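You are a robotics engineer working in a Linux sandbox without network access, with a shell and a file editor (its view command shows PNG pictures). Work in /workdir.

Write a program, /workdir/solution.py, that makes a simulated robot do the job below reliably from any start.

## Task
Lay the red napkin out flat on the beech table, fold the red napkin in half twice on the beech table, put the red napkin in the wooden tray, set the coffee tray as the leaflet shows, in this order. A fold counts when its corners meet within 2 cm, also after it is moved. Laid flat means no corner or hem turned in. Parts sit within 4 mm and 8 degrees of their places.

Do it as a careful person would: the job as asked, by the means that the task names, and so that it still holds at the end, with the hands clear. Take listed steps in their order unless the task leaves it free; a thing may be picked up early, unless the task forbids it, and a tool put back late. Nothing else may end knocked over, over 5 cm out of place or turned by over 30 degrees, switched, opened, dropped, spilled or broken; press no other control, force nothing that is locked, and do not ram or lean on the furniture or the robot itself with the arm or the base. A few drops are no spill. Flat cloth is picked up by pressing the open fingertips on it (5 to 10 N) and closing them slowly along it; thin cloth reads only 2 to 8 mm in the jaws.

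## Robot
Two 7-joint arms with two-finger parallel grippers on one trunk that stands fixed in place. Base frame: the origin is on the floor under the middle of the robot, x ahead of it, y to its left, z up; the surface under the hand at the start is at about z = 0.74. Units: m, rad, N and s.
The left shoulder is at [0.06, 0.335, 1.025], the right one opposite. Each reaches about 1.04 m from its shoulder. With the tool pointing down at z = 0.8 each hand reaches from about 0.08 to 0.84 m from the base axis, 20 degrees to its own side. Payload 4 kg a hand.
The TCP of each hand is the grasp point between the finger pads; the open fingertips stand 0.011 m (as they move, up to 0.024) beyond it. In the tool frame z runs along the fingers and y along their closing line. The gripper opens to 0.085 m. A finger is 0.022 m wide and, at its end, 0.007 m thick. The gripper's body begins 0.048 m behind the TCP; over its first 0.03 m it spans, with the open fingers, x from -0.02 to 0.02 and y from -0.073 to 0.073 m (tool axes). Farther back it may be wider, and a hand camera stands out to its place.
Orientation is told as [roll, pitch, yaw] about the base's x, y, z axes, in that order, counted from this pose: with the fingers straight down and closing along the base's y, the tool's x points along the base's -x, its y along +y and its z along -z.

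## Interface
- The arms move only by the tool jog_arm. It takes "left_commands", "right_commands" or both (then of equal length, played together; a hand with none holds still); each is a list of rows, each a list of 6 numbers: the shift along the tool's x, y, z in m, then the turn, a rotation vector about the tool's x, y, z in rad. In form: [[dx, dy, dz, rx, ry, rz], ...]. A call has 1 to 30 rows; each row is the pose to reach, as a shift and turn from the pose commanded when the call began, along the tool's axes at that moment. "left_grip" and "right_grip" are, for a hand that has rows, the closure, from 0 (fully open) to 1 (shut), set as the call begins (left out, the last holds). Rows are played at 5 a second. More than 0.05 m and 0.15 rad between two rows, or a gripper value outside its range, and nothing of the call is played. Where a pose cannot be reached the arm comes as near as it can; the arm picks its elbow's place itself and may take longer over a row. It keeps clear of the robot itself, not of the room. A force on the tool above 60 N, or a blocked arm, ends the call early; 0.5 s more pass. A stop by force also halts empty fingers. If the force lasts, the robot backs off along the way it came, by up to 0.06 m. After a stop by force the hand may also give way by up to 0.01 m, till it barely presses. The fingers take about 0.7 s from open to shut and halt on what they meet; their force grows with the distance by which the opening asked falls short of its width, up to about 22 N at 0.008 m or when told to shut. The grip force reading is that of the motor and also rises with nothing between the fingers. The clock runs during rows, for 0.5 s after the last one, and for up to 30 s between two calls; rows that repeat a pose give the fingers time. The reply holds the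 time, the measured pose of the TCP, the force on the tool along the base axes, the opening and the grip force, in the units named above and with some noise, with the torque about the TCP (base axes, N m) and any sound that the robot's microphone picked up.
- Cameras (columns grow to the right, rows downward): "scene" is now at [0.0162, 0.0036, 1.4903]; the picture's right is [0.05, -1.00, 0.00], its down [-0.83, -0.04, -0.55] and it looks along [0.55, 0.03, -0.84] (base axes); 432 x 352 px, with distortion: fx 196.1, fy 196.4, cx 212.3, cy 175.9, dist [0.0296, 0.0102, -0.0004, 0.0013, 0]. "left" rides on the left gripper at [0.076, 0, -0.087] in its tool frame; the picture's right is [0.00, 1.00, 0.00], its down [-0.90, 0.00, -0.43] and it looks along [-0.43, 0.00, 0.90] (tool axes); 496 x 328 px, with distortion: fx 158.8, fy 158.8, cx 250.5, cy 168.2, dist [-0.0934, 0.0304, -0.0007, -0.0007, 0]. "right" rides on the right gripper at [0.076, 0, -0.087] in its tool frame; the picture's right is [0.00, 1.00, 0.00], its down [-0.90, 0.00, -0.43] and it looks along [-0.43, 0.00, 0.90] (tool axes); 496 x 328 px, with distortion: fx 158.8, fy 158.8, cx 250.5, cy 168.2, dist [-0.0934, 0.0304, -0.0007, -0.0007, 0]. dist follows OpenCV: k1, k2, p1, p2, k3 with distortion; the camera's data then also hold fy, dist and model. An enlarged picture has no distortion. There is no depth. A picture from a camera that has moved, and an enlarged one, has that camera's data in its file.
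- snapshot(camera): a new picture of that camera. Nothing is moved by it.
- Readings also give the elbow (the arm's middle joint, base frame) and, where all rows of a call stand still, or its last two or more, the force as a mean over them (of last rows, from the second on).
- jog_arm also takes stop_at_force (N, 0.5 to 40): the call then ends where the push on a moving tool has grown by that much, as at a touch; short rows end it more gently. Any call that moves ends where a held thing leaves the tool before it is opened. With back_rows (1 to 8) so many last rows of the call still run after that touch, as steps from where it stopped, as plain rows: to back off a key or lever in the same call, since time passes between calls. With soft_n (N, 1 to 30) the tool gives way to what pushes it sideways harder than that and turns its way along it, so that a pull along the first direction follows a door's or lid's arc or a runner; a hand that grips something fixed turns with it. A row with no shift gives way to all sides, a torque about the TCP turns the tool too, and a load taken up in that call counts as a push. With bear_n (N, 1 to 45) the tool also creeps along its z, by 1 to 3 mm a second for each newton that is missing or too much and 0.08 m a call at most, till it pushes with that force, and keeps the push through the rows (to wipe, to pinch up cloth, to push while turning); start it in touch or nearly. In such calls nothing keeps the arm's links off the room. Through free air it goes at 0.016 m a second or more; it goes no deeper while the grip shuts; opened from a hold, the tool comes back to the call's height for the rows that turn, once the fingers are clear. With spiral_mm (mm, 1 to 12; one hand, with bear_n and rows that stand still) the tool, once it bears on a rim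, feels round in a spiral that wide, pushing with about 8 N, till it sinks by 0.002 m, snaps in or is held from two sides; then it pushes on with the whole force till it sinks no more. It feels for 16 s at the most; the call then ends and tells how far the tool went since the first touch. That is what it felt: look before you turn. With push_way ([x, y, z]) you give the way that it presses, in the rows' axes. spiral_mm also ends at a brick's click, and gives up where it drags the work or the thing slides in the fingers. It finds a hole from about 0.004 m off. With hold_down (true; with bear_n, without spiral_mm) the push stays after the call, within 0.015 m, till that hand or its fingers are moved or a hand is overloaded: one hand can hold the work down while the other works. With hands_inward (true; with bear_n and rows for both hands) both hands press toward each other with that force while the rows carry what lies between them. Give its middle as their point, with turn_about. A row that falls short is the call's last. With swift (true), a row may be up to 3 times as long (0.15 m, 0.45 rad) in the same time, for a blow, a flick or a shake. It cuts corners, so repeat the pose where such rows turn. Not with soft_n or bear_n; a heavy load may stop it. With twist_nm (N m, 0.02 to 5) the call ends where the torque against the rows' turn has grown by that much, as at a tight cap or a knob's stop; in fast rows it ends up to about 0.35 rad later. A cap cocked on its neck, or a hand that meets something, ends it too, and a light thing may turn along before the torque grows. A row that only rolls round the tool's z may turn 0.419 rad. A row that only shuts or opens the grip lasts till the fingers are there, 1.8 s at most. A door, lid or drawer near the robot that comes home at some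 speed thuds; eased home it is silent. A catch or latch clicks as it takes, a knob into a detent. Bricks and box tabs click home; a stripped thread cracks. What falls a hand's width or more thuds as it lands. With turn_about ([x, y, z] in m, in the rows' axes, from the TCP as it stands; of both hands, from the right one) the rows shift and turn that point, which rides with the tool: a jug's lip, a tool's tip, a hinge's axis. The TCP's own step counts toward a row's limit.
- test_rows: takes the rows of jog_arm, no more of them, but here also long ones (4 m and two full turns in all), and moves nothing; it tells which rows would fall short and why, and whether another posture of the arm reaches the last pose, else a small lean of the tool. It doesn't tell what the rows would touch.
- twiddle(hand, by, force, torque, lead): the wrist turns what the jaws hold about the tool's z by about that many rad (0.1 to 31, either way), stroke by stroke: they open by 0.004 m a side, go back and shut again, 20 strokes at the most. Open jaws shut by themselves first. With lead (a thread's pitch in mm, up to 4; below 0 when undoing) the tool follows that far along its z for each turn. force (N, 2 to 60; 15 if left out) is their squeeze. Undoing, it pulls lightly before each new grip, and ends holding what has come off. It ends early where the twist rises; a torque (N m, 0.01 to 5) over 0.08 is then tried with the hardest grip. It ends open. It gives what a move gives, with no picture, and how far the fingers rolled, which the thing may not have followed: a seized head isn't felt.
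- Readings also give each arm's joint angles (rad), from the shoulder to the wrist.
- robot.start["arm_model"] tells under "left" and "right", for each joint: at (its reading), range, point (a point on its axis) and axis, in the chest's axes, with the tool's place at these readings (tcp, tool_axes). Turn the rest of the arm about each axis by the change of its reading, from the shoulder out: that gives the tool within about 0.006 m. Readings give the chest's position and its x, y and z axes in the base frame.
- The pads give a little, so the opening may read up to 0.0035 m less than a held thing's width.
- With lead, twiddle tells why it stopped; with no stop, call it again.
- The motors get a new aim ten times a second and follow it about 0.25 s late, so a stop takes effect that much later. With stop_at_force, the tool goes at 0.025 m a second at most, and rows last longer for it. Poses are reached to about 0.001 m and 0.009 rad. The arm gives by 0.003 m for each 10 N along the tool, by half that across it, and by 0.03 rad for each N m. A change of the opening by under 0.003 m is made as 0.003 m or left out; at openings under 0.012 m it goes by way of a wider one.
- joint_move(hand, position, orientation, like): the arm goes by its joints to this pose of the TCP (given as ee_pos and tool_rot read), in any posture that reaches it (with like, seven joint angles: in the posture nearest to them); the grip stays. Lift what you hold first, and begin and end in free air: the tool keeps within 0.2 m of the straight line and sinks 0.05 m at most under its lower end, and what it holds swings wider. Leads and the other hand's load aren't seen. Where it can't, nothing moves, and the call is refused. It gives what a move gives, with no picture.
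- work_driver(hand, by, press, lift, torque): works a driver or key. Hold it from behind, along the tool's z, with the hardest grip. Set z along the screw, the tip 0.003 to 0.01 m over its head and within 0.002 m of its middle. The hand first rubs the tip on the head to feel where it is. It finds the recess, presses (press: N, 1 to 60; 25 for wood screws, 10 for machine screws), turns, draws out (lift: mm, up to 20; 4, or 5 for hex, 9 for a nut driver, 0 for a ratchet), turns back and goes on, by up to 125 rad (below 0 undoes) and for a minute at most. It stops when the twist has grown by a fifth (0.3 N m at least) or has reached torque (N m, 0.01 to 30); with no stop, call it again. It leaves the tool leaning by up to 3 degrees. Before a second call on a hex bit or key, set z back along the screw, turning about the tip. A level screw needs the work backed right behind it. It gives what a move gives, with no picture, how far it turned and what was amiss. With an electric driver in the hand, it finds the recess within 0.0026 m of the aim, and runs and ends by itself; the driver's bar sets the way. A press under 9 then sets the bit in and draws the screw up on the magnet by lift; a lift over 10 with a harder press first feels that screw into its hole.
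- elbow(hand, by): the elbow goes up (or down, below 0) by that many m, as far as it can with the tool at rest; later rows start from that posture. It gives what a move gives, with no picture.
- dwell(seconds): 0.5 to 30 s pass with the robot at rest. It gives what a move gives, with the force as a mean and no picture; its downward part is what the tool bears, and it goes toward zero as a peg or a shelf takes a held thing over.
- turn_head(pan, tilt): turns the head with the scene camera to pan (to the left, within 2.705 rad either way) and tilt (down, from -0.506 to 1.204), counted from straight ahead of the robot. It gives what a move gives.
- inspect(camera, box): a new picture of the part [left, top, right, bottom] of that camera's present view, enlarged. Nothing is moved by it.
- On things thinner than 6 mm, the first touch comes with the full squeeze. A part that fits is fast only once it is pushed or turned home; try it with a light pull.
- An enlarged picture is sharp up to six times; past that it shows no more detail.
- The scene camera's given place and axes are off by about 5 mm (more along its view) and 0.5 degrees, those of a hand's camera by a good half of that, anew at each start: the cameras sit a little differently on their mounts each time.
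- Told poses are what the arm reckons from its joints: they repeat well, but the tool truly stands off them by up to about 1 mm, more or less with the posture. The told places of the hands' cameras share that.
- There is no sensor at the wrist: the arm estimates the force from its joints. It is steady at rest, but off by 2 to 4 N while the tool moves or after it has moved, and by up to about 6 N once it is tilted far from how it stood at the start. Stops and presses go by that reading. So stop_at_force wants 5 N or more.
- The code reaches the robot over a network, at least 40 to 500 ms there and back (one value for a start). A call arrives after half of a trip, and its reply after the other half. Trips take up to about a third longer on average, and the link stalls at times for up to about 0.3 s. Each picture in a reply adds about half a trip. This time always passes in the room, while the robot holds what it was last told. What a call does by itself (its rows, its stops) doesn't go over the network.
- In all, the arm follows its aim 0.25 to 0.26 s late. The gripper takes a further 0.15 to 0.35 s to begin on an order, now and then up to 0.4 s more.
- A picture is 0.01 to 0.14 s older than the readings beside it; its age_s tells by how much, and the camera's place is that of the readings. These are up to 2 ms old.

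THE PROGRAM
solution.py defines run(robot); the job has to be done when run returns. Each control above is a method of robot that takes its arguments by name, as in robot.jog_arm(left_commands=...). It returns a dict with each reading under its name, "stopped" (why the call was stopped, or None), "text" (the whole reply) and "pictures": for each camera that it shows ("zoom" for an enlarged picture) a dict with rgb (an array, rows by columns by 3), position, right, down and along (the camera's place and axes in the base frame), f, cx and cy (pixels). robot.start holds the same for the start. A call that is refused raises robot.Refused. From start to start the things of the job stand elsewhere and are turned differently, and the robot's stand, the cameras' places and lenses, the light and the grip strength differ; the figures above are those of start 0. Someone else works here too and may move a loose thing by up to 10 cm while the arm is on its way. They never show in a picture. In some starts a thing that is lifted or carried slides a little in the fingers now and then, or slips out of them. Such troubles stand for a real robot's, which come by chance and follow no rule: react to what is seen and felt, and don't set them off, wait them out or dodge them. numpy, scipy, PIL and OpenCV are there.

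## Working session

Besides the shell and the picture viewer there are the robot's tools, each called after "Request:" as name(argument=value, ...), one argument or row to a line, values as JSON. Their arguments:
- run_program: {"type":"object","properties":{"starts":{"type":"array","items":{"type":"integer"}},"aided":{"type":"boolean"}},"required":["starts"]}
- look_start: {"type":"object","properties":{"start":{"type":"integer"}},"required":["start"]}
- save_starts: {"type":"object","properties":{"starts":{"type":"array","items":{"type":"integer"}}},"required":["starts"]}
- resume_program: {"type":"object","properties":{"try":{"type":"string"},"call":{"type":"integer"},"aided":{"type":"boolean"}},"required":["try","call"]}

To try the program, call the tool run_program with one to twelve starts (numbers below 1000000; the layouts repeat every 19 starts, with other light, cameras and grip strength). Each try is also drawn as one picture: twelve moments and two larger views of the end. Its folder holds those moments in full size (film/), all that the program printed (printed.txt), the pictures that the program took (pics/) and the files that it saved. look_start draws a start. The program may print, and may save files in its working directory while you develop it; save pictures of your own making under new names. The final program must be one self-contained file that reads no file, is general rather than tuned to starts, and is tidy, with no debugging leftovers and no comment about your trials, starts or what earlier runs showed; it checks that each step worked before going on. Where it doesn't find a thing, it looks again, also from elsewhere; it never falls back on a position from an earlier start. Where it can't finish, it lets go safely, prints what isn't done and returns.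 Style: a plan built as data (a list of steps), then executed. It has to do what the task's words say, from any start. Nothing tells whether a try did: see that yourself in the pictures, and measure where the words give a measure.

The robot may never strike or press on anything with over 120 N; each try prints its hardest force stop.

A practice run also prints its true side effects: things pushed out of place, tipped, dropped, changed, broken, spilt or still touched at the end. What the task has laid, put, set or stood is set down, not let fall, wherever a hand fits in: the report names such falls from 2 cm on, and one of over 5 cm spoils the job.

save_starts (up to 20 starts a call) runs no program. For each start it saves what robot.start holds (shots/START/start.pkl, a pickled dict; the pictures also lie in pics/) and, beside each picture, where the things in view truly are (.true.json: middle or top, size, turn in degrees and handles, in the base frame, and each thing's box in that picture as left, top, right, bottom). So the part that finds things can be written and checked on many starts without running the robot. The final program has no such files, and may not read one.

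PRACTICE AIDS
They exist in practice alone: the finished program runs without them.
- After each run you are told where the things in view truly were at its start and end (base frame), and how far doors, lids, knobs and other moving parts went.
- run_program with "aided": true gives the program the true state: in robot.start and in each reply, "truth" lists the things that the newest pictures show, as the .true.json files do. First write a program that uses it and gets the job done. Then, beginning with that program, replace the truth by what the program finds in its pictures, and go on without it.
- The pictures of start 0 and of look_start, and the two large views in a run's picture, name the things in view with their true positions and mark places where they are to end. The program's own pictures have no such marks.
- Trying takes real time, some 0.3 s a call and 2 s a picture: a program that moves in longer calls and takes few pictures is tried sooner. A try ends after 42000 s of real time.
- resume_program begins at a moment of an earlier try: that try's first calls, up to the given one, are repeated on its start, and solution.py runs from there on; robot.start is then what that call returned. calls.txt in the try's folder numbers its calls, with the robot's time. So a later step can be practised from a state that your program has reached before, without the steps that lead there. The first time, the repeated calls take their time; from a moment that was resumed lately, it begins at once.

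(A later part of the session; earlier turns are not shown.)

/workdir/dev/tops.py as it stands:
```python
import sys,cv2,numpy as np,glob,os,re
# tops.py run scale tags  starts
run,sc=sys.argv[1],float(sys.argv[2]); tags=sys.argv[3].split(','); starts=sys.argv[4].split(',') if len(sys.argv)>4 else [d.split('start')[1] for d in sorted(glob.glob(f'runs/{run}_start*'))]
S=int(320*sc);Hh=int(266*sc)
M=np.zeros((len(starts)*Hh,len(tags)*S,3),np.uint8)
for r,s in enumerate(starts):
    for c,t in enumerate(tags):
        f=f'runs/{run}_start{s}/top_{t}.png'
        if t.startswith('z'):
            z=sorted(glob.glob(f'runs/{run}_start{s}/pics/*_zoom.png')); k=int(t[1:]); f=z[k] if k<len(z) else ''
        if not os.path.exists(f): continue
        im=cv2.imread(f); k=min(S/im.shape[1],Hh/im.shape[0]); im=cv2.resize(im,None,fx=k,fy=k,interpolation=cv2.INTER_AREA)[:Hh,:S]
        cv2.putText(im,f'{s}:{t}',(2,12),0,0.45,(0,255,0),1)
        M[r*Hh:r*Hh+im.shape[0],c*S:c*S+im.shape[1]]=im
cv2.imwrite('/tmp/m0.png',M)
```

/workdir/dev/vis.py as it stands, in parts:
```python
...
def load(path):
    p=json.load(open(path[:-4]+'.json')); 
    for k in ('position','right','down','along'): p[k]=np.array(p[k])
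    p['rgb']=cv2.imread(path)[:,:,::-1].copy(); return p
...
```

```bash
cd /workdir; cat src/55_coffee.py; cat dev/wrapc.py dev/ec.py
```

```text
# ---------------------------------------------------------------- finding the coffee things

PART_TRAYS = ("crockery tray", "coffee tray")
SEATS = {"cup": ("saucer", 0.005), "lid": ("dish", 0.023)}   # what these stand on, and how high above its foot

# Upright cylinders that cover each part: how far along the part's x, the radius and the height.
HULLS = {"saucer": [(0, 0.046, 0.020)], "cup": [(0, 0.0285, 0.055), (0.037, 0.009, 0.050)],
         "tumbler": [(0, 0.025, 0.072)], "dish": [(0, 0.027, 0.027)],
         "lid": [(0, 0.0275, 0.018), (0, 0.018, 0.028), (0, 0.007, 0.046)],
         "bottle": [(0, 0.015, 0.060), (0, 0.008, 0.080)]}


def hand_points(gap):
    """Points on the outside of the fingers, the hand's body and its camera, in the tool's axes."""
    finger = ((0, 0), (0.008, 0), (0.008, 0.015), (0.011, 0.03), (0.022, 0.04), (0.031, 0.05), (0.033, 0.075))
    return np.array([(x, sense * (gap / 2 + out), fingertip(gap) - back)
                     for out, back in finger for sense in (1, -1) for x in (-0.012, 0, 0.012)]
                    + [(x, y, -0.065) for x in (-0.03, 0.03, 0.065, 0.10) for y in (-0.025, 0, 0.025)]
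                    + [(x, y, z) for x in (-0.045, 0.045) for y in (-0.045, 0.045) for z in (-0.12, -0.2)])


def cylinders(parts):
    """Rows of x, y, top and radius."""
    return [(*part.place((along, 0, height)), radius) for part in parts for along, radius, height in HULLS[part.name]]


def obstacles(job, name):
    return cylinders(part for part in job.parts.values() if part.name != name)


def strain(job, tool, outline, posts):
    """How ill a pose suits the right arm: not at all if it is within reach and the outline clears these cylinders."""
    reach = wrist_reach("right", tool)
    points = tool[:3] + outline @ axes_of(tool).T
    xy, z = points[:, :2], points[:, 2]
    things = job.room.things
    room = np.min([things["leaflet"].outside_by(xy) + 0.3 * (z - TABLE_Z) - 0.01]
                  + [np.maximum(np.abs(things[tray].outside_by(xy)), z - FLOOR_Z) for tray in PART_TRAYS]
                  + [np.maximum(length(xy - (x, y)) - radius, z - top) for x, y, top, radius in posts])
    beyond = max(WRIST_NEAREST + 0.005 - reach, reach - 0.68, 0.28 - length(wrist_of(tool)[:2]), 0)
    return (beyond / 0.015) ** 2 + (max(0.015 - room, 0) / 0.012) ** 2 + 3 * (not yaw_allowed("right", tool))


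def stand_over(job, xy, z):
    """Hold the right hand's camera nearly over this place, at a yaw that suits the arm."""
    rig = job.rig
    now = rig.aim["right"]

    def cost(tool):
        near_leaflet = job.room.things["leaflet"].outside_by(hand_discs(tool)[:2]).min()
        return (50 * max(wrist_reach("right", tool) - 0.66, 0) + 3 * (not yaw_allowed("right", tool))
                + 30 * max(0.03 - near_leaflet, 0) + 0.1 * abs(tool[5] - now[5]))

    tool = min((pose(xy + 0.05 * unit(yaw), z, yaw) for yaw in np.radians(np.arange(-300, 1, 30))), key=cost)
    rig.dash({"right": [shifted(now, max(0.90 - now[2], 0)), leaned_into_reach("right", tool)]}, {"right": FULL_GAP})


def floor_under(job, name, xy):
    """The height of a part's foot if it stands here."""
    base, rise = SEATS.get(name, (None, 0))
    if base in job.parts and length(job.parts[base].foot[:2] - xy) < 0.015:
        return job.parts[base].foot[2] + rise
    on_tray = min(job.room.things[tray].outside_by(xy) for tray in PART_TRAYS) < 0.005
    return FLOOR_Z if on_tray else TABLE_Z


def look_over(job, xy):
    """Note where the parts that are not yet set stand about this place. Returns those that show."""
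    stand_over(job, xy, 0.98)
    view = View(job.rig.snapshot("right"), 0.8)
    for name in job.parts_set:
        view.blank(job.parts[name].bounds(0.002))
    feet = at_height(xy + lattice(np.eye(2) * 0.003, 60), FLOOR_Z)
    found = parts_in(view, feet, set(SHAPES) - set(job.parts_set))
    for name, part in found.items():
        part.axes = upright(job.parts[name].turn if name in job.parts else job.room.things["crockery tray"].yaw)
    job.parts.update(found)
    return found


def close_view(job, part, margin=0.015):
    return View(job.rig.enlarge("right", part.bounds(margin)), 1.2)


def look_closely(job, rough):
    """The part's exact pose, from two pictures taken near where it is thought to be, or None."""
    rig, name = job.rig, rough.name
    stand_over(job, rough.foot[:2], 0.91)
    views = [close_view(job, rough, 0.025)]
    rig.dash({"right": shifted(rig.aim["right"], xy=-0.07 * unit(rig.aim["right"][5]))})
    views.append(close_view(job, rough, 0.025))
    foot = at_height(rough.foot[:2], floor_under(job, name, rough.foot[:2]))
    part = Part(name, foot, upright(rough.turn)).fitted(views, 0.012)
    leaning = part.fitted(views, 0.001, free=5)
    if leaning.tilt > np.radians(5) and leaning.score > part.score + 0.03:
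        part = leaning
    if part.score < part.shape.least:
        return None
    if part.shape.period:
        part = part.with_marks_found(views)
    job.parts[name] = part
    return part


def find_part(job, name):
    """Look for a part on the crockery tray, then where it was last, then all round."""
    crockery, tray = (job.room.things[tray].centre for tray in PART_TRAYS)
    last = [job.parts[name].foot[:2]] if name in job.parts else []
    around = [centre + (0, aside) for centre in (crockery, tray) for aside in (0.18, -0.18)]
    for xy in (crockery, *last, tray, crockery + (0.12, 0), *around):
        found = look_over(job, xy)
        part = look_closely(job, found[name]) if name in found else None
        if part:
            return part
    raise StepFailed(f"the {name} is not to be seen")


def track_coffee_tray(job):
    """Bring the copper tray's place up to date if its rim shows elsewhere. Tells whether it shows at all."""
    things = job.room.things
    tray, score = tray_in(View(job.rig.snapshot("right"), 0.8), things["coffee tray"], 0.11)
    if score > 0.55 and length(tray.corners() - things["coffee tray"].corners()).max() > 0.012:
        things["coffee tray"] = tray
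    return score > 0.55


def rings_in(picture, tray):
    """The rings that show, each as its place on the tray and its pixel."""
    found = [(local, ring_in(picture, tray.place(local), radius, 0.014)) for local, radius in RINGS.values()]
    return [(local, picture.project(at_height(xy, FLOOR_Z))) for local, xy in found if xy is not None]


def gauge_camera(job):
    """See the copper tray's rings from three sides. That tells where the tray is and how the right camera sits."""
    rig, things = job.rig, job.room.things
    for _ in range(3):
        sightings = []
        for yaw in (-np.pi / 2, -np.pi, -0.3):
            rig.dash({"right": pose(things["coffee tray"].centre + 0.04 * unit(yaw), 0.93, yaw)})
            track_coffee_tray(job)
            tray = things["coffee tray"]
            picture = rig.enlarge("right", at_height(tray.corners(), FLOOR_Z))
            if len(rings_in(picture, tray)) < 3 <= len(rings_in(picture, Box(tray.centre, tray.yaw + np.pi, tray.size))):
                tray.yaw += np.pi
            sightings += [(picture, *ring) for ring in rings_in(picture, tray)]

        def misfit(guess):
            box = Box(guess[:2], guess[2], tray.size)
            off = [picture.corrected(guess[3:]).project(at_height(box.place(local), FLOOR_Z)) - pixel
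                   for picture, local, pixel in sightings]
            return np.concatenate([np.ravel(off) / 0.4, guess[3:6] / 0.003, guess[6:] / 0.005])

        if len(sightings) >= 9:
            fit = least_squares(misfit, [*tray.centre, tray.yaw, *np.zeros(6)], x_scale=0.001)
            if fit.fun[:-6].std() < 2:
                things["coffee tray"] = Box(fit.x[:2], fit.x[2], tray.size)
                rig.camera_error["right"] = fit.x[3:]
                return
    raise StepFailed("the rings on the coffee tray are not to be seen")


# ---------------------------------------------------------------- setting the coffee tray

# For each part: its width in the jaws, the opening to come with, the radius and the height of the point to take it
# by, how far the tool leans outward there, and into how many ways to grip it a full turn is divided.
HOLDS = {"saucer": (0.003, 0.014, 0.0456, 0.0203, 0.68, 48), "cup": (0.057, 0.073, 0.0, 0.040, 0.0, 48),
         "tumbler": (0.048, 0.064, 0.0, 0.055, 0.0, 10), "dish": (0.054, 0.067, 0.0, 0.022, 0.0, 48),
         "lid": (0.0124, 0.030, 0.0, 0.040, 0.0, 24), "bottle": (0.030, 0.042, 0.0, 0.047, 0.0, 48)}
FINGER_OVERLAP = 0.010   # how far the fingertips go past that point


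class Grip:
    """A way to hold a part: the tool's pose in the part's own axes."""

    def __init__(self, name, yaw, pitch):
        self.width, self.opening, radius, height, lean, _ = HOLDS[name]
        self.yaw, self.pitch = yaw, pitch
        straight = axes_of(pose((0, 0), 0, yaw, roll=-lean))
        self.axes = straight @ Rotation.from_rotvec((0, pitch, 0)).as_matrix()
        self.position = (at_height(radius * unit(yaw + np.pi / 2), height)
                         + (FINGER_OVERLAP - fingertip(self.width)) * self.axes[:, 2])
        self.way_out = -straight[:, 2] * (SHAPES[name].height - height + FINGER_OVERLAP + 0.015)

    def tool(self, part, clear=False):
        """The tool's pose on the part, or just clear of it."""
        tool = pose_from(part.place(self.position + clear * self.way_out), part.axes @ self.axes, 0.0)
        middle = middle_yaw("right", wrist_of(tool))
        tool[5] = middle + wrap(tool[5] - middle)
        return tool

    def held(self, name, tool):
        """The part's pose while the tool holds it."""
        axes = axes_of(tool) @ self.axes.T
        return Part(name, tool[:3] - axes @ self.position, axes)

    def holds(self, gap):
        return gap > max(self.width - 0.008, 0.001)


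def place_of(job, name):
    """The pose that the leaflet gives a part."""
    tray = job.room.things["coffee tray"]
    if name in SEATS:
        base, rise = SEATS[name]
        return Part(name, job.parts[base].place((0, 0, rise)), upright(tray.yaw))
    return Part(name, at_height(tray.place(RINGS[name][0]), FLOOR_Z), upright(tray.yaw))


def choose_grip(job, part, goal):
    """The grip that suits both places best, and how much a plain round part is to be turned from its old lie."""
    _, opening, _, _, lean, ways = HOLDS[part.name]
    yaws, outline = 2 * np.pi * np.arange(ways) / ways, hand_points(opening)
    twists = wrap(yaws[None, :] - yaws[:, None])
    posts = {where: obstacles(job, part.name) + cylinders([where])[1:] * (part.name == "cup") for where in (part, goal)}
    options = []
    for pitch in [0.0] if lean else np.linspace(-0.3, 0.3, 7):
        grips = [Grip(part.name, yaw, pitch) for yaw in yaws]
        here, there = (np.array([strain(job, grip.tool(where), outline, posts[where]) for grip in grips])
                       for where in (part, goal))
        costs = here[:, None] + there + (100 if part.shape.period else 1) * np.abs(twists) + 0.5 * abs(pitch)
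        costs += 0.02 * np.abs([grip.tool(part)[5] + 1.0 for grip in grips])[:, None]
        first, last = np.unravel_index(np.argmin(costs), costs.shape)
        options.append((costs[first, last], grips[first], twists[first, last]))
    return min(options, key=lambda option: option[0])[1:]


def pick_up(job, part, grip):
    """Close the jaws on the part, if it is still there. Tells whether they hold it."""
    rig, clear = job.rig, grip.tool(part, clear=True)
    rig.dash({"right": shifted(clear, max(0.90 - clear[2], 0.0))}, {"right": grip.opening})
    rig.move({"right": clear}, speed=0.15, rest=1)
    seen = part.fitted([close_view(job, part)], 0.008)
    if seen.score < 0.6 * part.shape.least or length(seen.foot - part.foot) > 0.004:
        return False
    if rig.move({"right": grip.tool(part)}, speed=0.025, rest=1, stop_at_force=8):
        rig.stay(["right"], gap=max(grip.width - 0.012, 0.0), rows=3)
        if grip.holds(rig.gap("right")) and rig.gap("right") < grip.width + 0.006:
            return True
        rig.stay(["right"], gap=grip.opening)
    rig.move({"right": clear}, speed=0.08)
    return False


def carry(job, part, grip, places):
    """Carry the part over these tool places, as low as is safe. Tells whether it is still held."""
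    rig, start, posts = job.rig, job.rig.aim["right"], obstacles(job, part.name)
    load = Part(part.name, (0, 0, 0), np.eye(3)).bounds(0.016 if part.name == "cup" else 0.0)
    outline = np.concatenate([hand_points(grip.width), (load - grip.position) @ grip.axes])

    def route(z):
        return [shifted(tool, z - tool[2]) for tool in (start, *places)]

    def worst(z):
        return max(strain(job, tool, outline, posts)
                   for first, last in itertools.pairwise(route(z)) for tool in np.linspace(first, last, 12))

    lowest = max(tool[2] for tool in places) + 0.03
    height = min(lowest + np.arange(0, 0.1, 0.01), key=lambda z: worst(z) + z)
    rig.move({"right": route(height)[:1]}, speed=0.08)
    if grip.holds(rig.gap("right")):
        rig.move({"right": route(height)[1:2]}, speed=0.15, spin=0.6, rest=1)
    job.parts[part.name] = grip.held(part.name, rig.aim["right"])
    return grip.holds(rig.gap("right"))


def sight_place(job, name):
    """Look at the ring or the part that this part is to stand on. Tells whether it is where it was thought."""
    rig, tray, goal = job.rig, job.room.things["coffee tray"], place_of(job, name)
    if name in SEATS:
        base = job.parts[SEATS[name][0]]
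        seen = base.fitted([close_view(job, base)], 0.010)
        xy = seen.foot[:2] if seen.score > 0.6 * base.shape.least else None
    else:
        xy = ring_in(rig.enlarge("right", goal.bounds(0.015)), goal.foot[:2], RINGS[name][1], 0.014)
    if xy is None:
        return False
    shift = xy - goal.foot[:2]
    if length(shift) > 0.002:
        tray.centre += shift
        for other in job.parts_set:
            job.parts[other].foot[:2] += shift
    return True


def put_down(job, part, grip, twist):
    """Carry the part to its place, stand it there and let go."""
    rig = job.rig

    def goal():
        place = place_of(job, part.name)
        return Part(part.name, place.foot, place.axes @ upright(twist))

    for _ in range(3):
        tool = grip.tool(goal())
        if not carry(job, part, grip, [shifted(tool, xy=0.055 * unit(tool[5])), tool]):
            return
        if sight_place(job, part.name):
            break
        rig.move({"right": shifted(rig.aim["right"], 0.06)}, speed=0.12, rest=1)
        track_coffee_tray(job)
    tool = grip.tool(goal())
    rig.move({"right": [shifted(tool, rig.aim["right"][2] - tool[2]), shifted(tool, 0.022)]}, speed=0.12, rest=1)
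    if rig.move({"right": shifted(tool, 0.005)}, speed=0.025, stop_at_force=6):
        rig.move({"right": shifted(tool, -0.001)}, speed=0.008, rest=1, stop_at_force=6)
    job.parts[part.name] = grip.held(part.name, rig.aim["right"])
    rig.stay(["right"], gap=grip.opening, rows=2)
    clear = grip.tool(job.parts[part.name], clear=True)
    if not rig.move({"right": clear}, speed=0.06):
        rig.move({"right": clear}, speed=0.06)


def sits_at(part, goal, slack=1.0):
    """Whether a part stands at its place, with room to spare for the camera's error."""
    turn = wrap(part.turn - goal.turn, part.shape.period) if part.shape.period else 0.0
    return (length(part.foot - goal.foot) < 0.0025 * slack and abs(turn) < np.radians(5) * slack
            and part.tilt < np.radians(5) * slack)


def set_part(job, name):
    """Bring one part to its place on the coffee tray, and see that it stands there."""
    job.park_left_hand()
    part = None
    for attempt in range(6):
        part = part or find_part(job, name)
        grip, twist = choose_grip(job, part, place_of(job, name))
        if pick_up(job, part, grip):
            put_down(job, part, grip, twist)
        part = look_closely(job, job.parts[name])
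        if part and sits_at(part, place_of(job, name), 1.0 + 0.12 * attempt):
            job.parts_set.append(name)
            return
    raise StepFailed(f"the {name} would not stand at its place")

# ---- coffee logging
FULL={'saucer':'coffee saucer','cup':'guest cup','tumbler':'small water tumbler','dish':'brass sweet dish','lid':'domed dish lid','bottle':'lemon cologne bottle'}
def true_foot(k):
    t=TRUTH.get(FULL[k])
    if not t: return None
    y=np.radians(t['yaw']); return np.r_[t['centre'][:2]-0.010*unit(y)*(k=="cup"),t['foot_top_z'][0]],y,t['tilt']
def vs_truth(p):
    t=true_foot(p.name); o='%s sc%.2f tilt%.0f'%(p.name,p.score,np.degrees(p.tilt))
    if t is None: return o+' at %s turn %.0f'%(r3(p.foot,4),np.degrees(p.turn))
    return o+' err%s turn%+.0f Ttilt%s'%(r3(1000*(p.foot-t[0]),1),np.degrees(wrap(p.turn-t[1])),t[2])
def true_tray():
    t=TRUTH.get('copper coffee tray'); return t and Box(t['centre'][:2],np.radians(t['yaw']),(0.25,0.15))
_QUIET=[0]
def _wrap(name,after):
    f=globals()[name]
    def g(*a,**k):
        o=f(*a,**k); after(o,*a); return o
    globals()[name]=g
_fitted=Part.fitted
def fitted(self,views,reach,free=2):
    o=_fitted(self,views,reach,free)
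    if reach!=0.002: log('  fit',len(views),free,vs_truth(o))
    return o
Part.fitted=fitted
_marks=Part.with_marks_found
def marks(self,views):
    o=_marks(self,views); log('  marks %.2f'%getattr(self,'mark_score',-1),vs_truth(o)); return o
Part.with_marks_found=marks
_wrap('look_over',lambda o,job,xy: log('OVER',r3(xy),[vs_truth(p) for p in o.values()]))
_wrap('look_closely',lambda o,job,r: log('CLOSE',r.name,o and vs_truth(o),o and 'goal off %s'%r3(1000*(o.foot-place_of(job,r.name).foot),1)))
_wrap('choose_grip',lambda o,job,p,g: log('GRIP',p.name,'yaw',round(np.degrees(o[0].yaw)),'pitch',r3(o[0].pitch),'twist',r3(o[1])))
_wrap('pick_up',lambda o,job,p,g: log('PICK',p.name,o,job.rig.gap('right')))
def _tray(job):
    b=job.room.things['coffee tray']; t=true_tray(); return t and (r3(1000*(b.centre-t.centre),1),round(np.degrees(b.yaw-t.yaw),1))
_wrap('gauge_camera',lambda o,job: log('GAUGE',r3(1000*job.rig.camera_error['right'],1),_tray(job)))
_wrap('track_coffee_tray',lambda o,job: log('TRACK',o,_tray(job)))
_wrap('ring_in',lambda o,P,xy,r,reach: log('  ring',r,None if o is None else r3(1000*(o-xy),1)))
def _sight(o,job,name):
    p=job.parts[name]; log('SIGHT',name,o,_tray(job)); 
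    if IN_HAND:
        v=close_view(job,p); log('  inhand expected',vs_truth(p),'score there %.2f'%p.shape.match(p.foot[None],p.axes[None],[v])[0]); p.fitted([v],0.003,5)
_wrap('sight_place',_sight)
IN_HAND=True
def verdict():
    t=true_tray()
    for k in FULL:
        f=true_foot(k)
        if f and t:
            ring=RINGS[SEATS.get(k,(k,))[0]][0]
            print(k,r3(1000*(t.local(f[0][:2])-ring),1),f[0][2],round(np.degrees(wrap(f[1]-t.yaw))),f[2],end='; ')
SPREADS=5
def run(robot):
    job=Job(Spy(robot))
    try:
        survey(job); job.park_left_hand(); gauge_camera(job)
        for name in ("saucer","cup","tumbler","dish","lid","bottle"):
            log('=====',name); set_part(job,name)
    except StepFailed as e: print(e); log(e)
    except Exception: log(_tb.format_exc()); print(_tb.format_exc()[-300:])
    stand_over(job,job.room.things['coffee tray'].centre,0.98); job.rig.snapshot('right'); verdict()
```

```bash
cd /workdir; tail -22 runs/019_start33/solution.py; for s in 21 25 28 31 33 34; do grep -B2 -h 'STEP fold1\|first fold' runs/016_start$s/log.txt | grep -v '^#\|^--' | cut -c1-140; done
```

```text
    if yaw<0.8: yaw+=np.pi
    tip=scoop(job,cloth,{'left':edge},{'left':out},{'left':yaw},{'left':np.zeros(2)},inner=inner)['left']; peek(job,tag+'1',('left',))
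    follow(job,[{'left':fingertips_at(tip-b*out,z,yaw)} for b,z in((0.02,0.80),(0.06,0.875))],speed=0.15,rest=1); peek(job,tag+'2',())
    yaw+=wrap(heading(way)-heading(out))
    follow(job,[{'left':within_reach('left',fingertips_at(centre+a*way,z,yaw))} for a,z in((-0.16,0.875),(-0.15,0.85),(-0.08,0.815),(-0.02,0.785),(0.025,floor+0.007))],speed=0.12,spin=0.5,rest=1)
    peek(job,tag+'3',('left',))
    rig.stay(['left'],rows=2,bear_n=4)
    for gap in (0.018,0.036,0.054): rig.move({'left':shifted(rig.aim['left'],xy=(0.009-back)*way)},{'left':gap},speed=0.025,go_on=True,bear_n=4)
    rig.move({'left':shifted(rig.aim['left'],0.1)},speed=0.12,go_on=True); peek(job,tag+'4',('left',))
def body(job):
    rig=job.rig
    L,R,line,w=strip(); yaw=heading(w)+np.pi; h='left'
    tip=scoop(job,None,{h:R+0.074*w},{h:-line},{h:yaw},{h:np.zeros(2)})[h]; peek(job,'B',(h,))
    half=length(L-R)/2-0.046
    def one(s,z,lean): return {h:fingertips_at(tip+(half+s)*line,z,yaw,lean*line)}
    follow(job,[one(-0.08,0.785,0),one(-0.04,0.82,0.1),one(0,0.83,0.25)],speed=0.12,rest=1); peek(job,'C',(h,),True)
    follow(job,[one(0.04,0.82,0.45),one(0.08,0.785,0.65),one(0.098,0.757,0.8)],speed=0.12,rest=1); peek(job,'D',(h,))
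    up=np.append(-line*np.cos(0.8),np.sin(0.8))
    for g in (0.025,0.05): rig.move({h:shifted(rig.aim[h],0.0125*up[2],0.0125*up[:2])},{h:g},speed=0.03,go_on=True)
    peek(job,'E',(h,))
    rig.move({h:[shifted(rig.aim[h],0.003,line*0.04)]},speed=0.06,go_on=True); peek(job,'F',(h,))
    rig.move({h:[shifted(rig.aim[h],0.08,line*0.01)]},speed=0.15,go_on=True); peek(job,'G',(h,),True)
LOOK 12 call 157 t 296.5 area 0.519 hem 0.87 sides [.148,.299,.148,.299] bulge 0.004 corners [([.444,.15],.91,1),([.29,-.148],.78,0),([.438,
TRUE 12 0.53 0.75 [[.288,.15,.741],[.284,-.145,.741],[.285,-.147,.741],[.29,.143,.748]] [2,7,288,290,295,297]
STEP fold1
LOOK 06 call 70 t 136.7 area 0.553 hem 0.60 sides [.176,.291,.142,.295] bulge 0.017 corners [([.325,.215],.82,1),([.257,.191],.95,0),([.289,
TRUE 06 0.54 0.762 [[.287,-.08,.744],[.29,-.103,.741],[.257,.19,.741],[.322,.215,.741]] [23,69,271,294,297,319]
FAILED the first fold is not true
LOOK 13 call 139 t 290.9 area 0.513 hem 0.52 sides [.146,.295,.147,.293] bulge 0.006 corners [([.29,.214],.77,0)]
TRUE 13 0.51 0.755 [[.291,.21,.743],[.289,.207,.741],[.284,-.089,.741],[.289,-.082,.753]] [3,8,289,292,296,299]
STEP fold1
LOOK 08 call 104 t 191.9 area 0.535 hem 0.28 sides [.155,.291,.145,.297] bulge 0.006 corners [([.427,-.099],.79,0)]
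TRUE 08 0.52 0.754 [[.268,.19,.751],[.284,-.099,.741],[.285,-.086,.744],[.295,.2,.741]] [13,28,276,286,289,299]
STEP fold1
LOOK 10 call 127 t 266.4 area 0.504 hem 0.87 sides [.148,.29,.135,.295] bulge 0.010 corners [([.427,.2],.86,0),([.276,.199],.93,0),([.277,-.
TRUE 10 0.47 0.754 [[.288,-.084,.741],[.282,-.085,.747],[.285,.204,.741],[.303,.205,.741]] [6,18,288,289,289,290]
STEP fold1
LOOK 07 call 84 t 140.9 area 0.553 hem 0.60 sides [.174,.289,.143,.293] bulge 0.024 corners [([.429,.149],.75,0),([.317,.16],.95,0),([.254,.
TRUE 07 0.55 0.756 [[.291,-.163,.741],[.286,-.135,.742],[.317,.159,.742],[.255,.127,.741]] [28,69,263,292,295,323]
FAILED the first fold is not true
LOOK 09 call 117 t 223.8 area 0.517 hem 0.53 sides [.15,.297,.143,.296] bulge 0.006 corners [([.282,-.098],.91,0)]
TRUE 09 0.51 0.752 [[.283,-.093,.75],[.283,-.091,.741],[.281,.203,.741],[.287,.2,.742]] [2,6,291,293,294,296]
STEP fold1
```

```bash
cd /workdir; awk '/^LOOK 11/,/^LOOK 14/' runs/016_start31/log.txt | grep -v '^TRUE\|like\|bear_n' | cut -c1-330 | head -30; python3 - <<'EOF'
import pickle
s=pickle.load(open('/workdir/shots/0/start.pkl','rb'))
print([j['range'] for j in s['arm_model']['left']['joints']] if 'joints' in s['arm_model']['left'] else s['arm_model']['left'])
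EOF
```

```text
LOOK 11 call 129 t 268.4 area 0.504 hem 0.87 sides [.148,.291,.134,.295] bulge 0.009 corners [([.276,.199],.93,0),([.277,-.092],.92,1),([.428,.199],.86,0)]
TAKE {'left': ('fold',[.403,.052],179,.072),'right': ('fold',[.296,.054],-1,.072)}
#130 jog_ 9 {'swift': True,'left_grip': 0.15,'right_grip': 0.15} t 272.7  L [.405,.051,.861] [0,-.05,3.12] F[-2.0,-2.0,1.0] gap 0.0721 q[1.0,.6,.4,1.8,-.3,.9,-.3] R [.295,.053,.858] [0,-.05,-.03] F[1.0,0,.0] gap 0.0728 q[.6,.7,-.7,1.8,.6,.9,1.5]
#131 snapshot left
#132 snapshot right
NEAR True {'left': [-2.0,1.0],'right': [9.0,4.0]}
#133 jog_ 4 {} t 275.4  L [.403,.052,.76] [0,-.05,3.12] F[-1.0,0,2.0] gap 0.0721 q[.9,.8,.3,1.8,-.4,.7,-.2] R [.303,.057,.758] [0,-.04,-.03] F[1.0,0,1.0] gap 0.0728 q[.7,.8,-.6,1.8,.8,.7,1.4]
#136 jog_ 7 {} t 286.1  L [.402,.054,.913] [0,-.06,3.12] F[-2.0,-2.0,-.0] gap 0.0032 q[.8,.5,.2,1.7,-.2,1.0,-.5] R [.304,.058,.914] [-.01,-.05,-.02] F[1.0,1.0,1.0] gap 0.0032 q[.5,.6,-.8,1.7,.5,1.1,1.6]
#137 snapshot right
#138 jog_ 9 {} t 289.2  L [.397,-.131,.916] [.4,-.05,3.12] F[-3.0,1.0,2.0] gap 0.0032 q[.8,.6,0,1.6,-.5,.8,-.4] R [.299,-.125,.916] [-.4,-.05,-.03] F[2.0,1.0,-.0] gap 0.0032 q[.4,.5,-.7,1.9,.5,1.3,1.7]
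#139 snapshot right
#140 jog_ 14 {} t 293.2  L [.403,.094,.778] [.4,-.05,3.12] F[-3.0,-1.0,2.0] gap 0.0032 q[.2,.7,-.2,2.1,-.7,.4,.4] R [.305,.1,.776] [-.4,-.05,-.03] F[2.0,0,1.0] gap 0.0032 q[.9,1.1,-.6,1.2,.7,1.4,1.5]
#141 snapshot right
#142 jog_ 2 {'left_grip': 0.76,'right_grip': 0.76} t 295.3  L [.403,.094,.778] [.4,-.05,3.12] F[-1.0,0,2.0] gap 0.0203 q[.2,.7,-.2,2.1,-.7,.4,.4] R [.305,.1,.777] [-.4,-.05,-.03] F[0,0,1.0] gap 0.0203 q[.9,1.1,-.6,1.2,.7,1.4,1.5]
#143 jog_ 7 {} t 297.7  L [.405,.154,.847] [.4,-.05,3.12] F[-1.0,0,.0] gap 0.0203 q[.1,.5,-.1,2.1,-.6,.6,.3] R [.306,.16,.847] [-.4,-.05,-.03] F[0,1.0,-.0] gap 0.0203 q[1.0,1.1,-.6,.9,.6,1.7,1.6]
#144 jog_ 8 {'swift': True} t 300.7  L [.407,.153,.9] [.12,-.02,3.12] F[2.0,-2.0,2.0] gap 0.0203 q[-.1,.4,-.6,1.9,.2,.8,-.6] R [.304,.16,.918] [0,0,-.02] F[-3.0,-1.0,-3.0] gap 0.0203 q[.7,.8,-.8,1.3,.6,1.3,1.6]
     ['left hand out of reach,approached as far as the arm can: row 2 (row 2: the arm would meet the other arm; short by 0.021 m and 0.122 rad)']
#145 inspect scene
LOOK 12 call 145 t 300.7 area 0.275 hem 0.54 sides [.144,.14,.131,.139] bulge 0.039 corners [([.241,.034],.89,0),([.281,-.028],.89,1)]
STEP fold2 (0.072,.0245,10)
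#146 jog_ 7 {'swift': True} t 302.3  L [.408,.154,.9] [.11,-.02,3.12] F[2.0,0,2.0] gap 0.0203 q[-.1,.4,-.6,1.9,.2,.8,-.6] R [.305,.16,.92] [0,0,-.02] F[-3.0,-2.0,-2.0] gap 0.0203 q[.7,.8,-.8,1.3,.6,1.3,1.6]
     ['left hand out of reach,approached as far as the arm can: row 1 (row 1: the arm would meet the other arm; short by 0.019 m and 0.122 rad)']
#147 inspect scene
LOOK 13 call 147 t 302.3 area 0.275 hem 0.55 sides [.142,.141,.131,.139] bulge 0.039 corners [([.419,.109],.75,1),([.24,.034],.89,0),([.282,-.028],.86,1)]
TAKE {'left': ('fold',[.407,.038],88,.06)}
#148 jog_ 8 {'swift': True,'left_grip': 0.29} t 305.7  L [.407,.038,.863] [.08,0,1.54] F[-2.0,-2.0,2.0] gap 0.0605 q[0,.9,-1.2,1.7,.8,1.2,.2]
#149 snapshot left
NEAR True {'left': [0,4.0]}
#150 jog_ 5 {} t 308.0  L [.408,.042,.765] [.08,0,1.54] F[0,-1.0,2.0] gap 0.0605 q[.1,1.1,-1.0,1.7,1.0,1.0,.1]
#156 jog_ 8 {} t 319.2  L [.336,.044,.874] [0,-.01,1.54] F[0,0,-1.0] gap 0.0035 q[0,1.3,-1.8,1.9,1.2,1.6,-.4]
{'at': [-0.03613, 0.60109, -0.74543, 1.3357, 0.40282, 1.35664, 2.4384], 'range': [[-3.05433, 3.05433], [-2.19911, 2.19911], [-3.05433, 3.05433], [0.03491, 2.53073], [-3.05433, 3.05433], [-2.04204, 2.04204], [-3.05433, 3.05433]], 'point': [[0.06, 0.33, -0.1284], [0.0598, 0.3354, 0.0], [0.1785, 0.346, 0.1735], [0.294, 0.3455, 0.3495], [0.4457, 0.2087, 0.3077], [0.5245, 0.1415, 0.2853], [0.5244, 0.1413, 0.1178]], 'axis': [[0.0, 0.0, -1.0], [-0.036, 0.9994, 0.0], [0.5651, 0.0204, 0.8248], [0.5326, 0.7545, -0.3835], [0.7444, -0.6332, -0.212], [0.6478, 0.7618, -0.0004], [0.0001, -0.0006, -1.0]], 'slides': [False, False, False, False, False, False, False], 'tcp': [0.5244, 0.1412, -0.0242], 'tool_axes': [[-1.0, 0.0015, -0.0001], [0.0015, 1.0, -0.0006], [0.0001, -0.0006, -1.0]]}
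```

```bash
cd /workdir; grep -h 'TAKE\|^PLAN' runs/016_start26/log.txt | cut -c1-150; grep '^ROOM' runs/016_start26/log.txt | cut -c1-200;  python3 dev/tops.py 016 1.0 01,02,03,09,10,11 26
```

```text
PLAN n 2 by_corners False way 1 turn 1.35 span 0.138 widest 0.350 cost 1.32 cpu 0.5
TAKE {'left': ('fold',[.533,.069],152,.05),'right': ('fold',[.379,.034],6,.05)}
PLAN n 2 by_corners False way 1 turn -.68 span 0.143 widest 0.350 cost 0.46 cpu 0.2
TAKE {'left': ('fold',[.378,.121],32,.05),'right': ('corner',[.492,-.02],-94,.04)}
PLAN n 2 by_corners False way 1 turn -.60 span 0.178 widest 0.350 cost 0.43 cpu 0.1
TAKE {'left': ('corner',[.388,.058],138,.04),'right': ('hem',[.506,-.113],-142,.05)}
PLAN n 2 by_corners True way -1 turn -.07 span 0.253 widest 0.263 cost 0.40 cpu 0.1
TAKE {'left': ('corner',[.31,.155],93,.04),'right': ('corner',[.328,-.099],-83,.04)}
PLAN n 2 by_corners True way 1 turn 0.02 span 0.252 widest 0.263 cost 0.37 cpu 0.1
TAKE {'left': ('corner',[.484,.164],85,.04),'right': ('corner',[.479,-.093],-81,.04)}
PLAN n 2 by_corners False way 1 turn 0.06 span 0.221 widest 0.350 cost 0.07 cpu 0.1
TAKE {'left': ('corner',[.278,.192],91,.04),'right': ('hem',[.263,-.054],-180,.05)}
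PLAN n 2 by_corners False way 1 turn -.03 span 0.207 widest 0.350 cost 0.10 cpu 0.1
TAKE {'left': ('hem',[.297,.118],169,.05),'right': ('corner',[.304,-.115],-93,.04)}
PLAN n 2 by_corners False way 1 turn -1.45 span 0.153 widest 0.350 cost 0.21 cpu 0.2
TAKE {'left': ('hem',[.297,-.025],77,.05),'right': ('hem',[.498,-.049],-83,.05)}
PLAN n 2 by_corners False way 1 turn 0.66 span 0.214 widest 0.350 cost 0.30 cpu 0.2
TAKE {'left': ('fold',[.505,.127],238,.05),'right': ('corner',[.367,-.053],-162,.04)}
PLAN n 2 by_corners False way 1 turn 0.30 span 0.204 widest 0.350 cost 0.20 cpu 0.1
TAKE {'left': ('fold',[.511,.223],13,.05),'right': ('corner',[.444,.007],-109,.04)}
ROOM 0.20149999999999996 0.6439999999999999 {'crockery tray': ([.516,-.308],-78),'wooden tray': ([.448,.244],-78),'leaflet': ([.721,.026],-94),'coffee tray': ([.296,-.292],-94)} {'left': [3.5,.8,4.0,0
```

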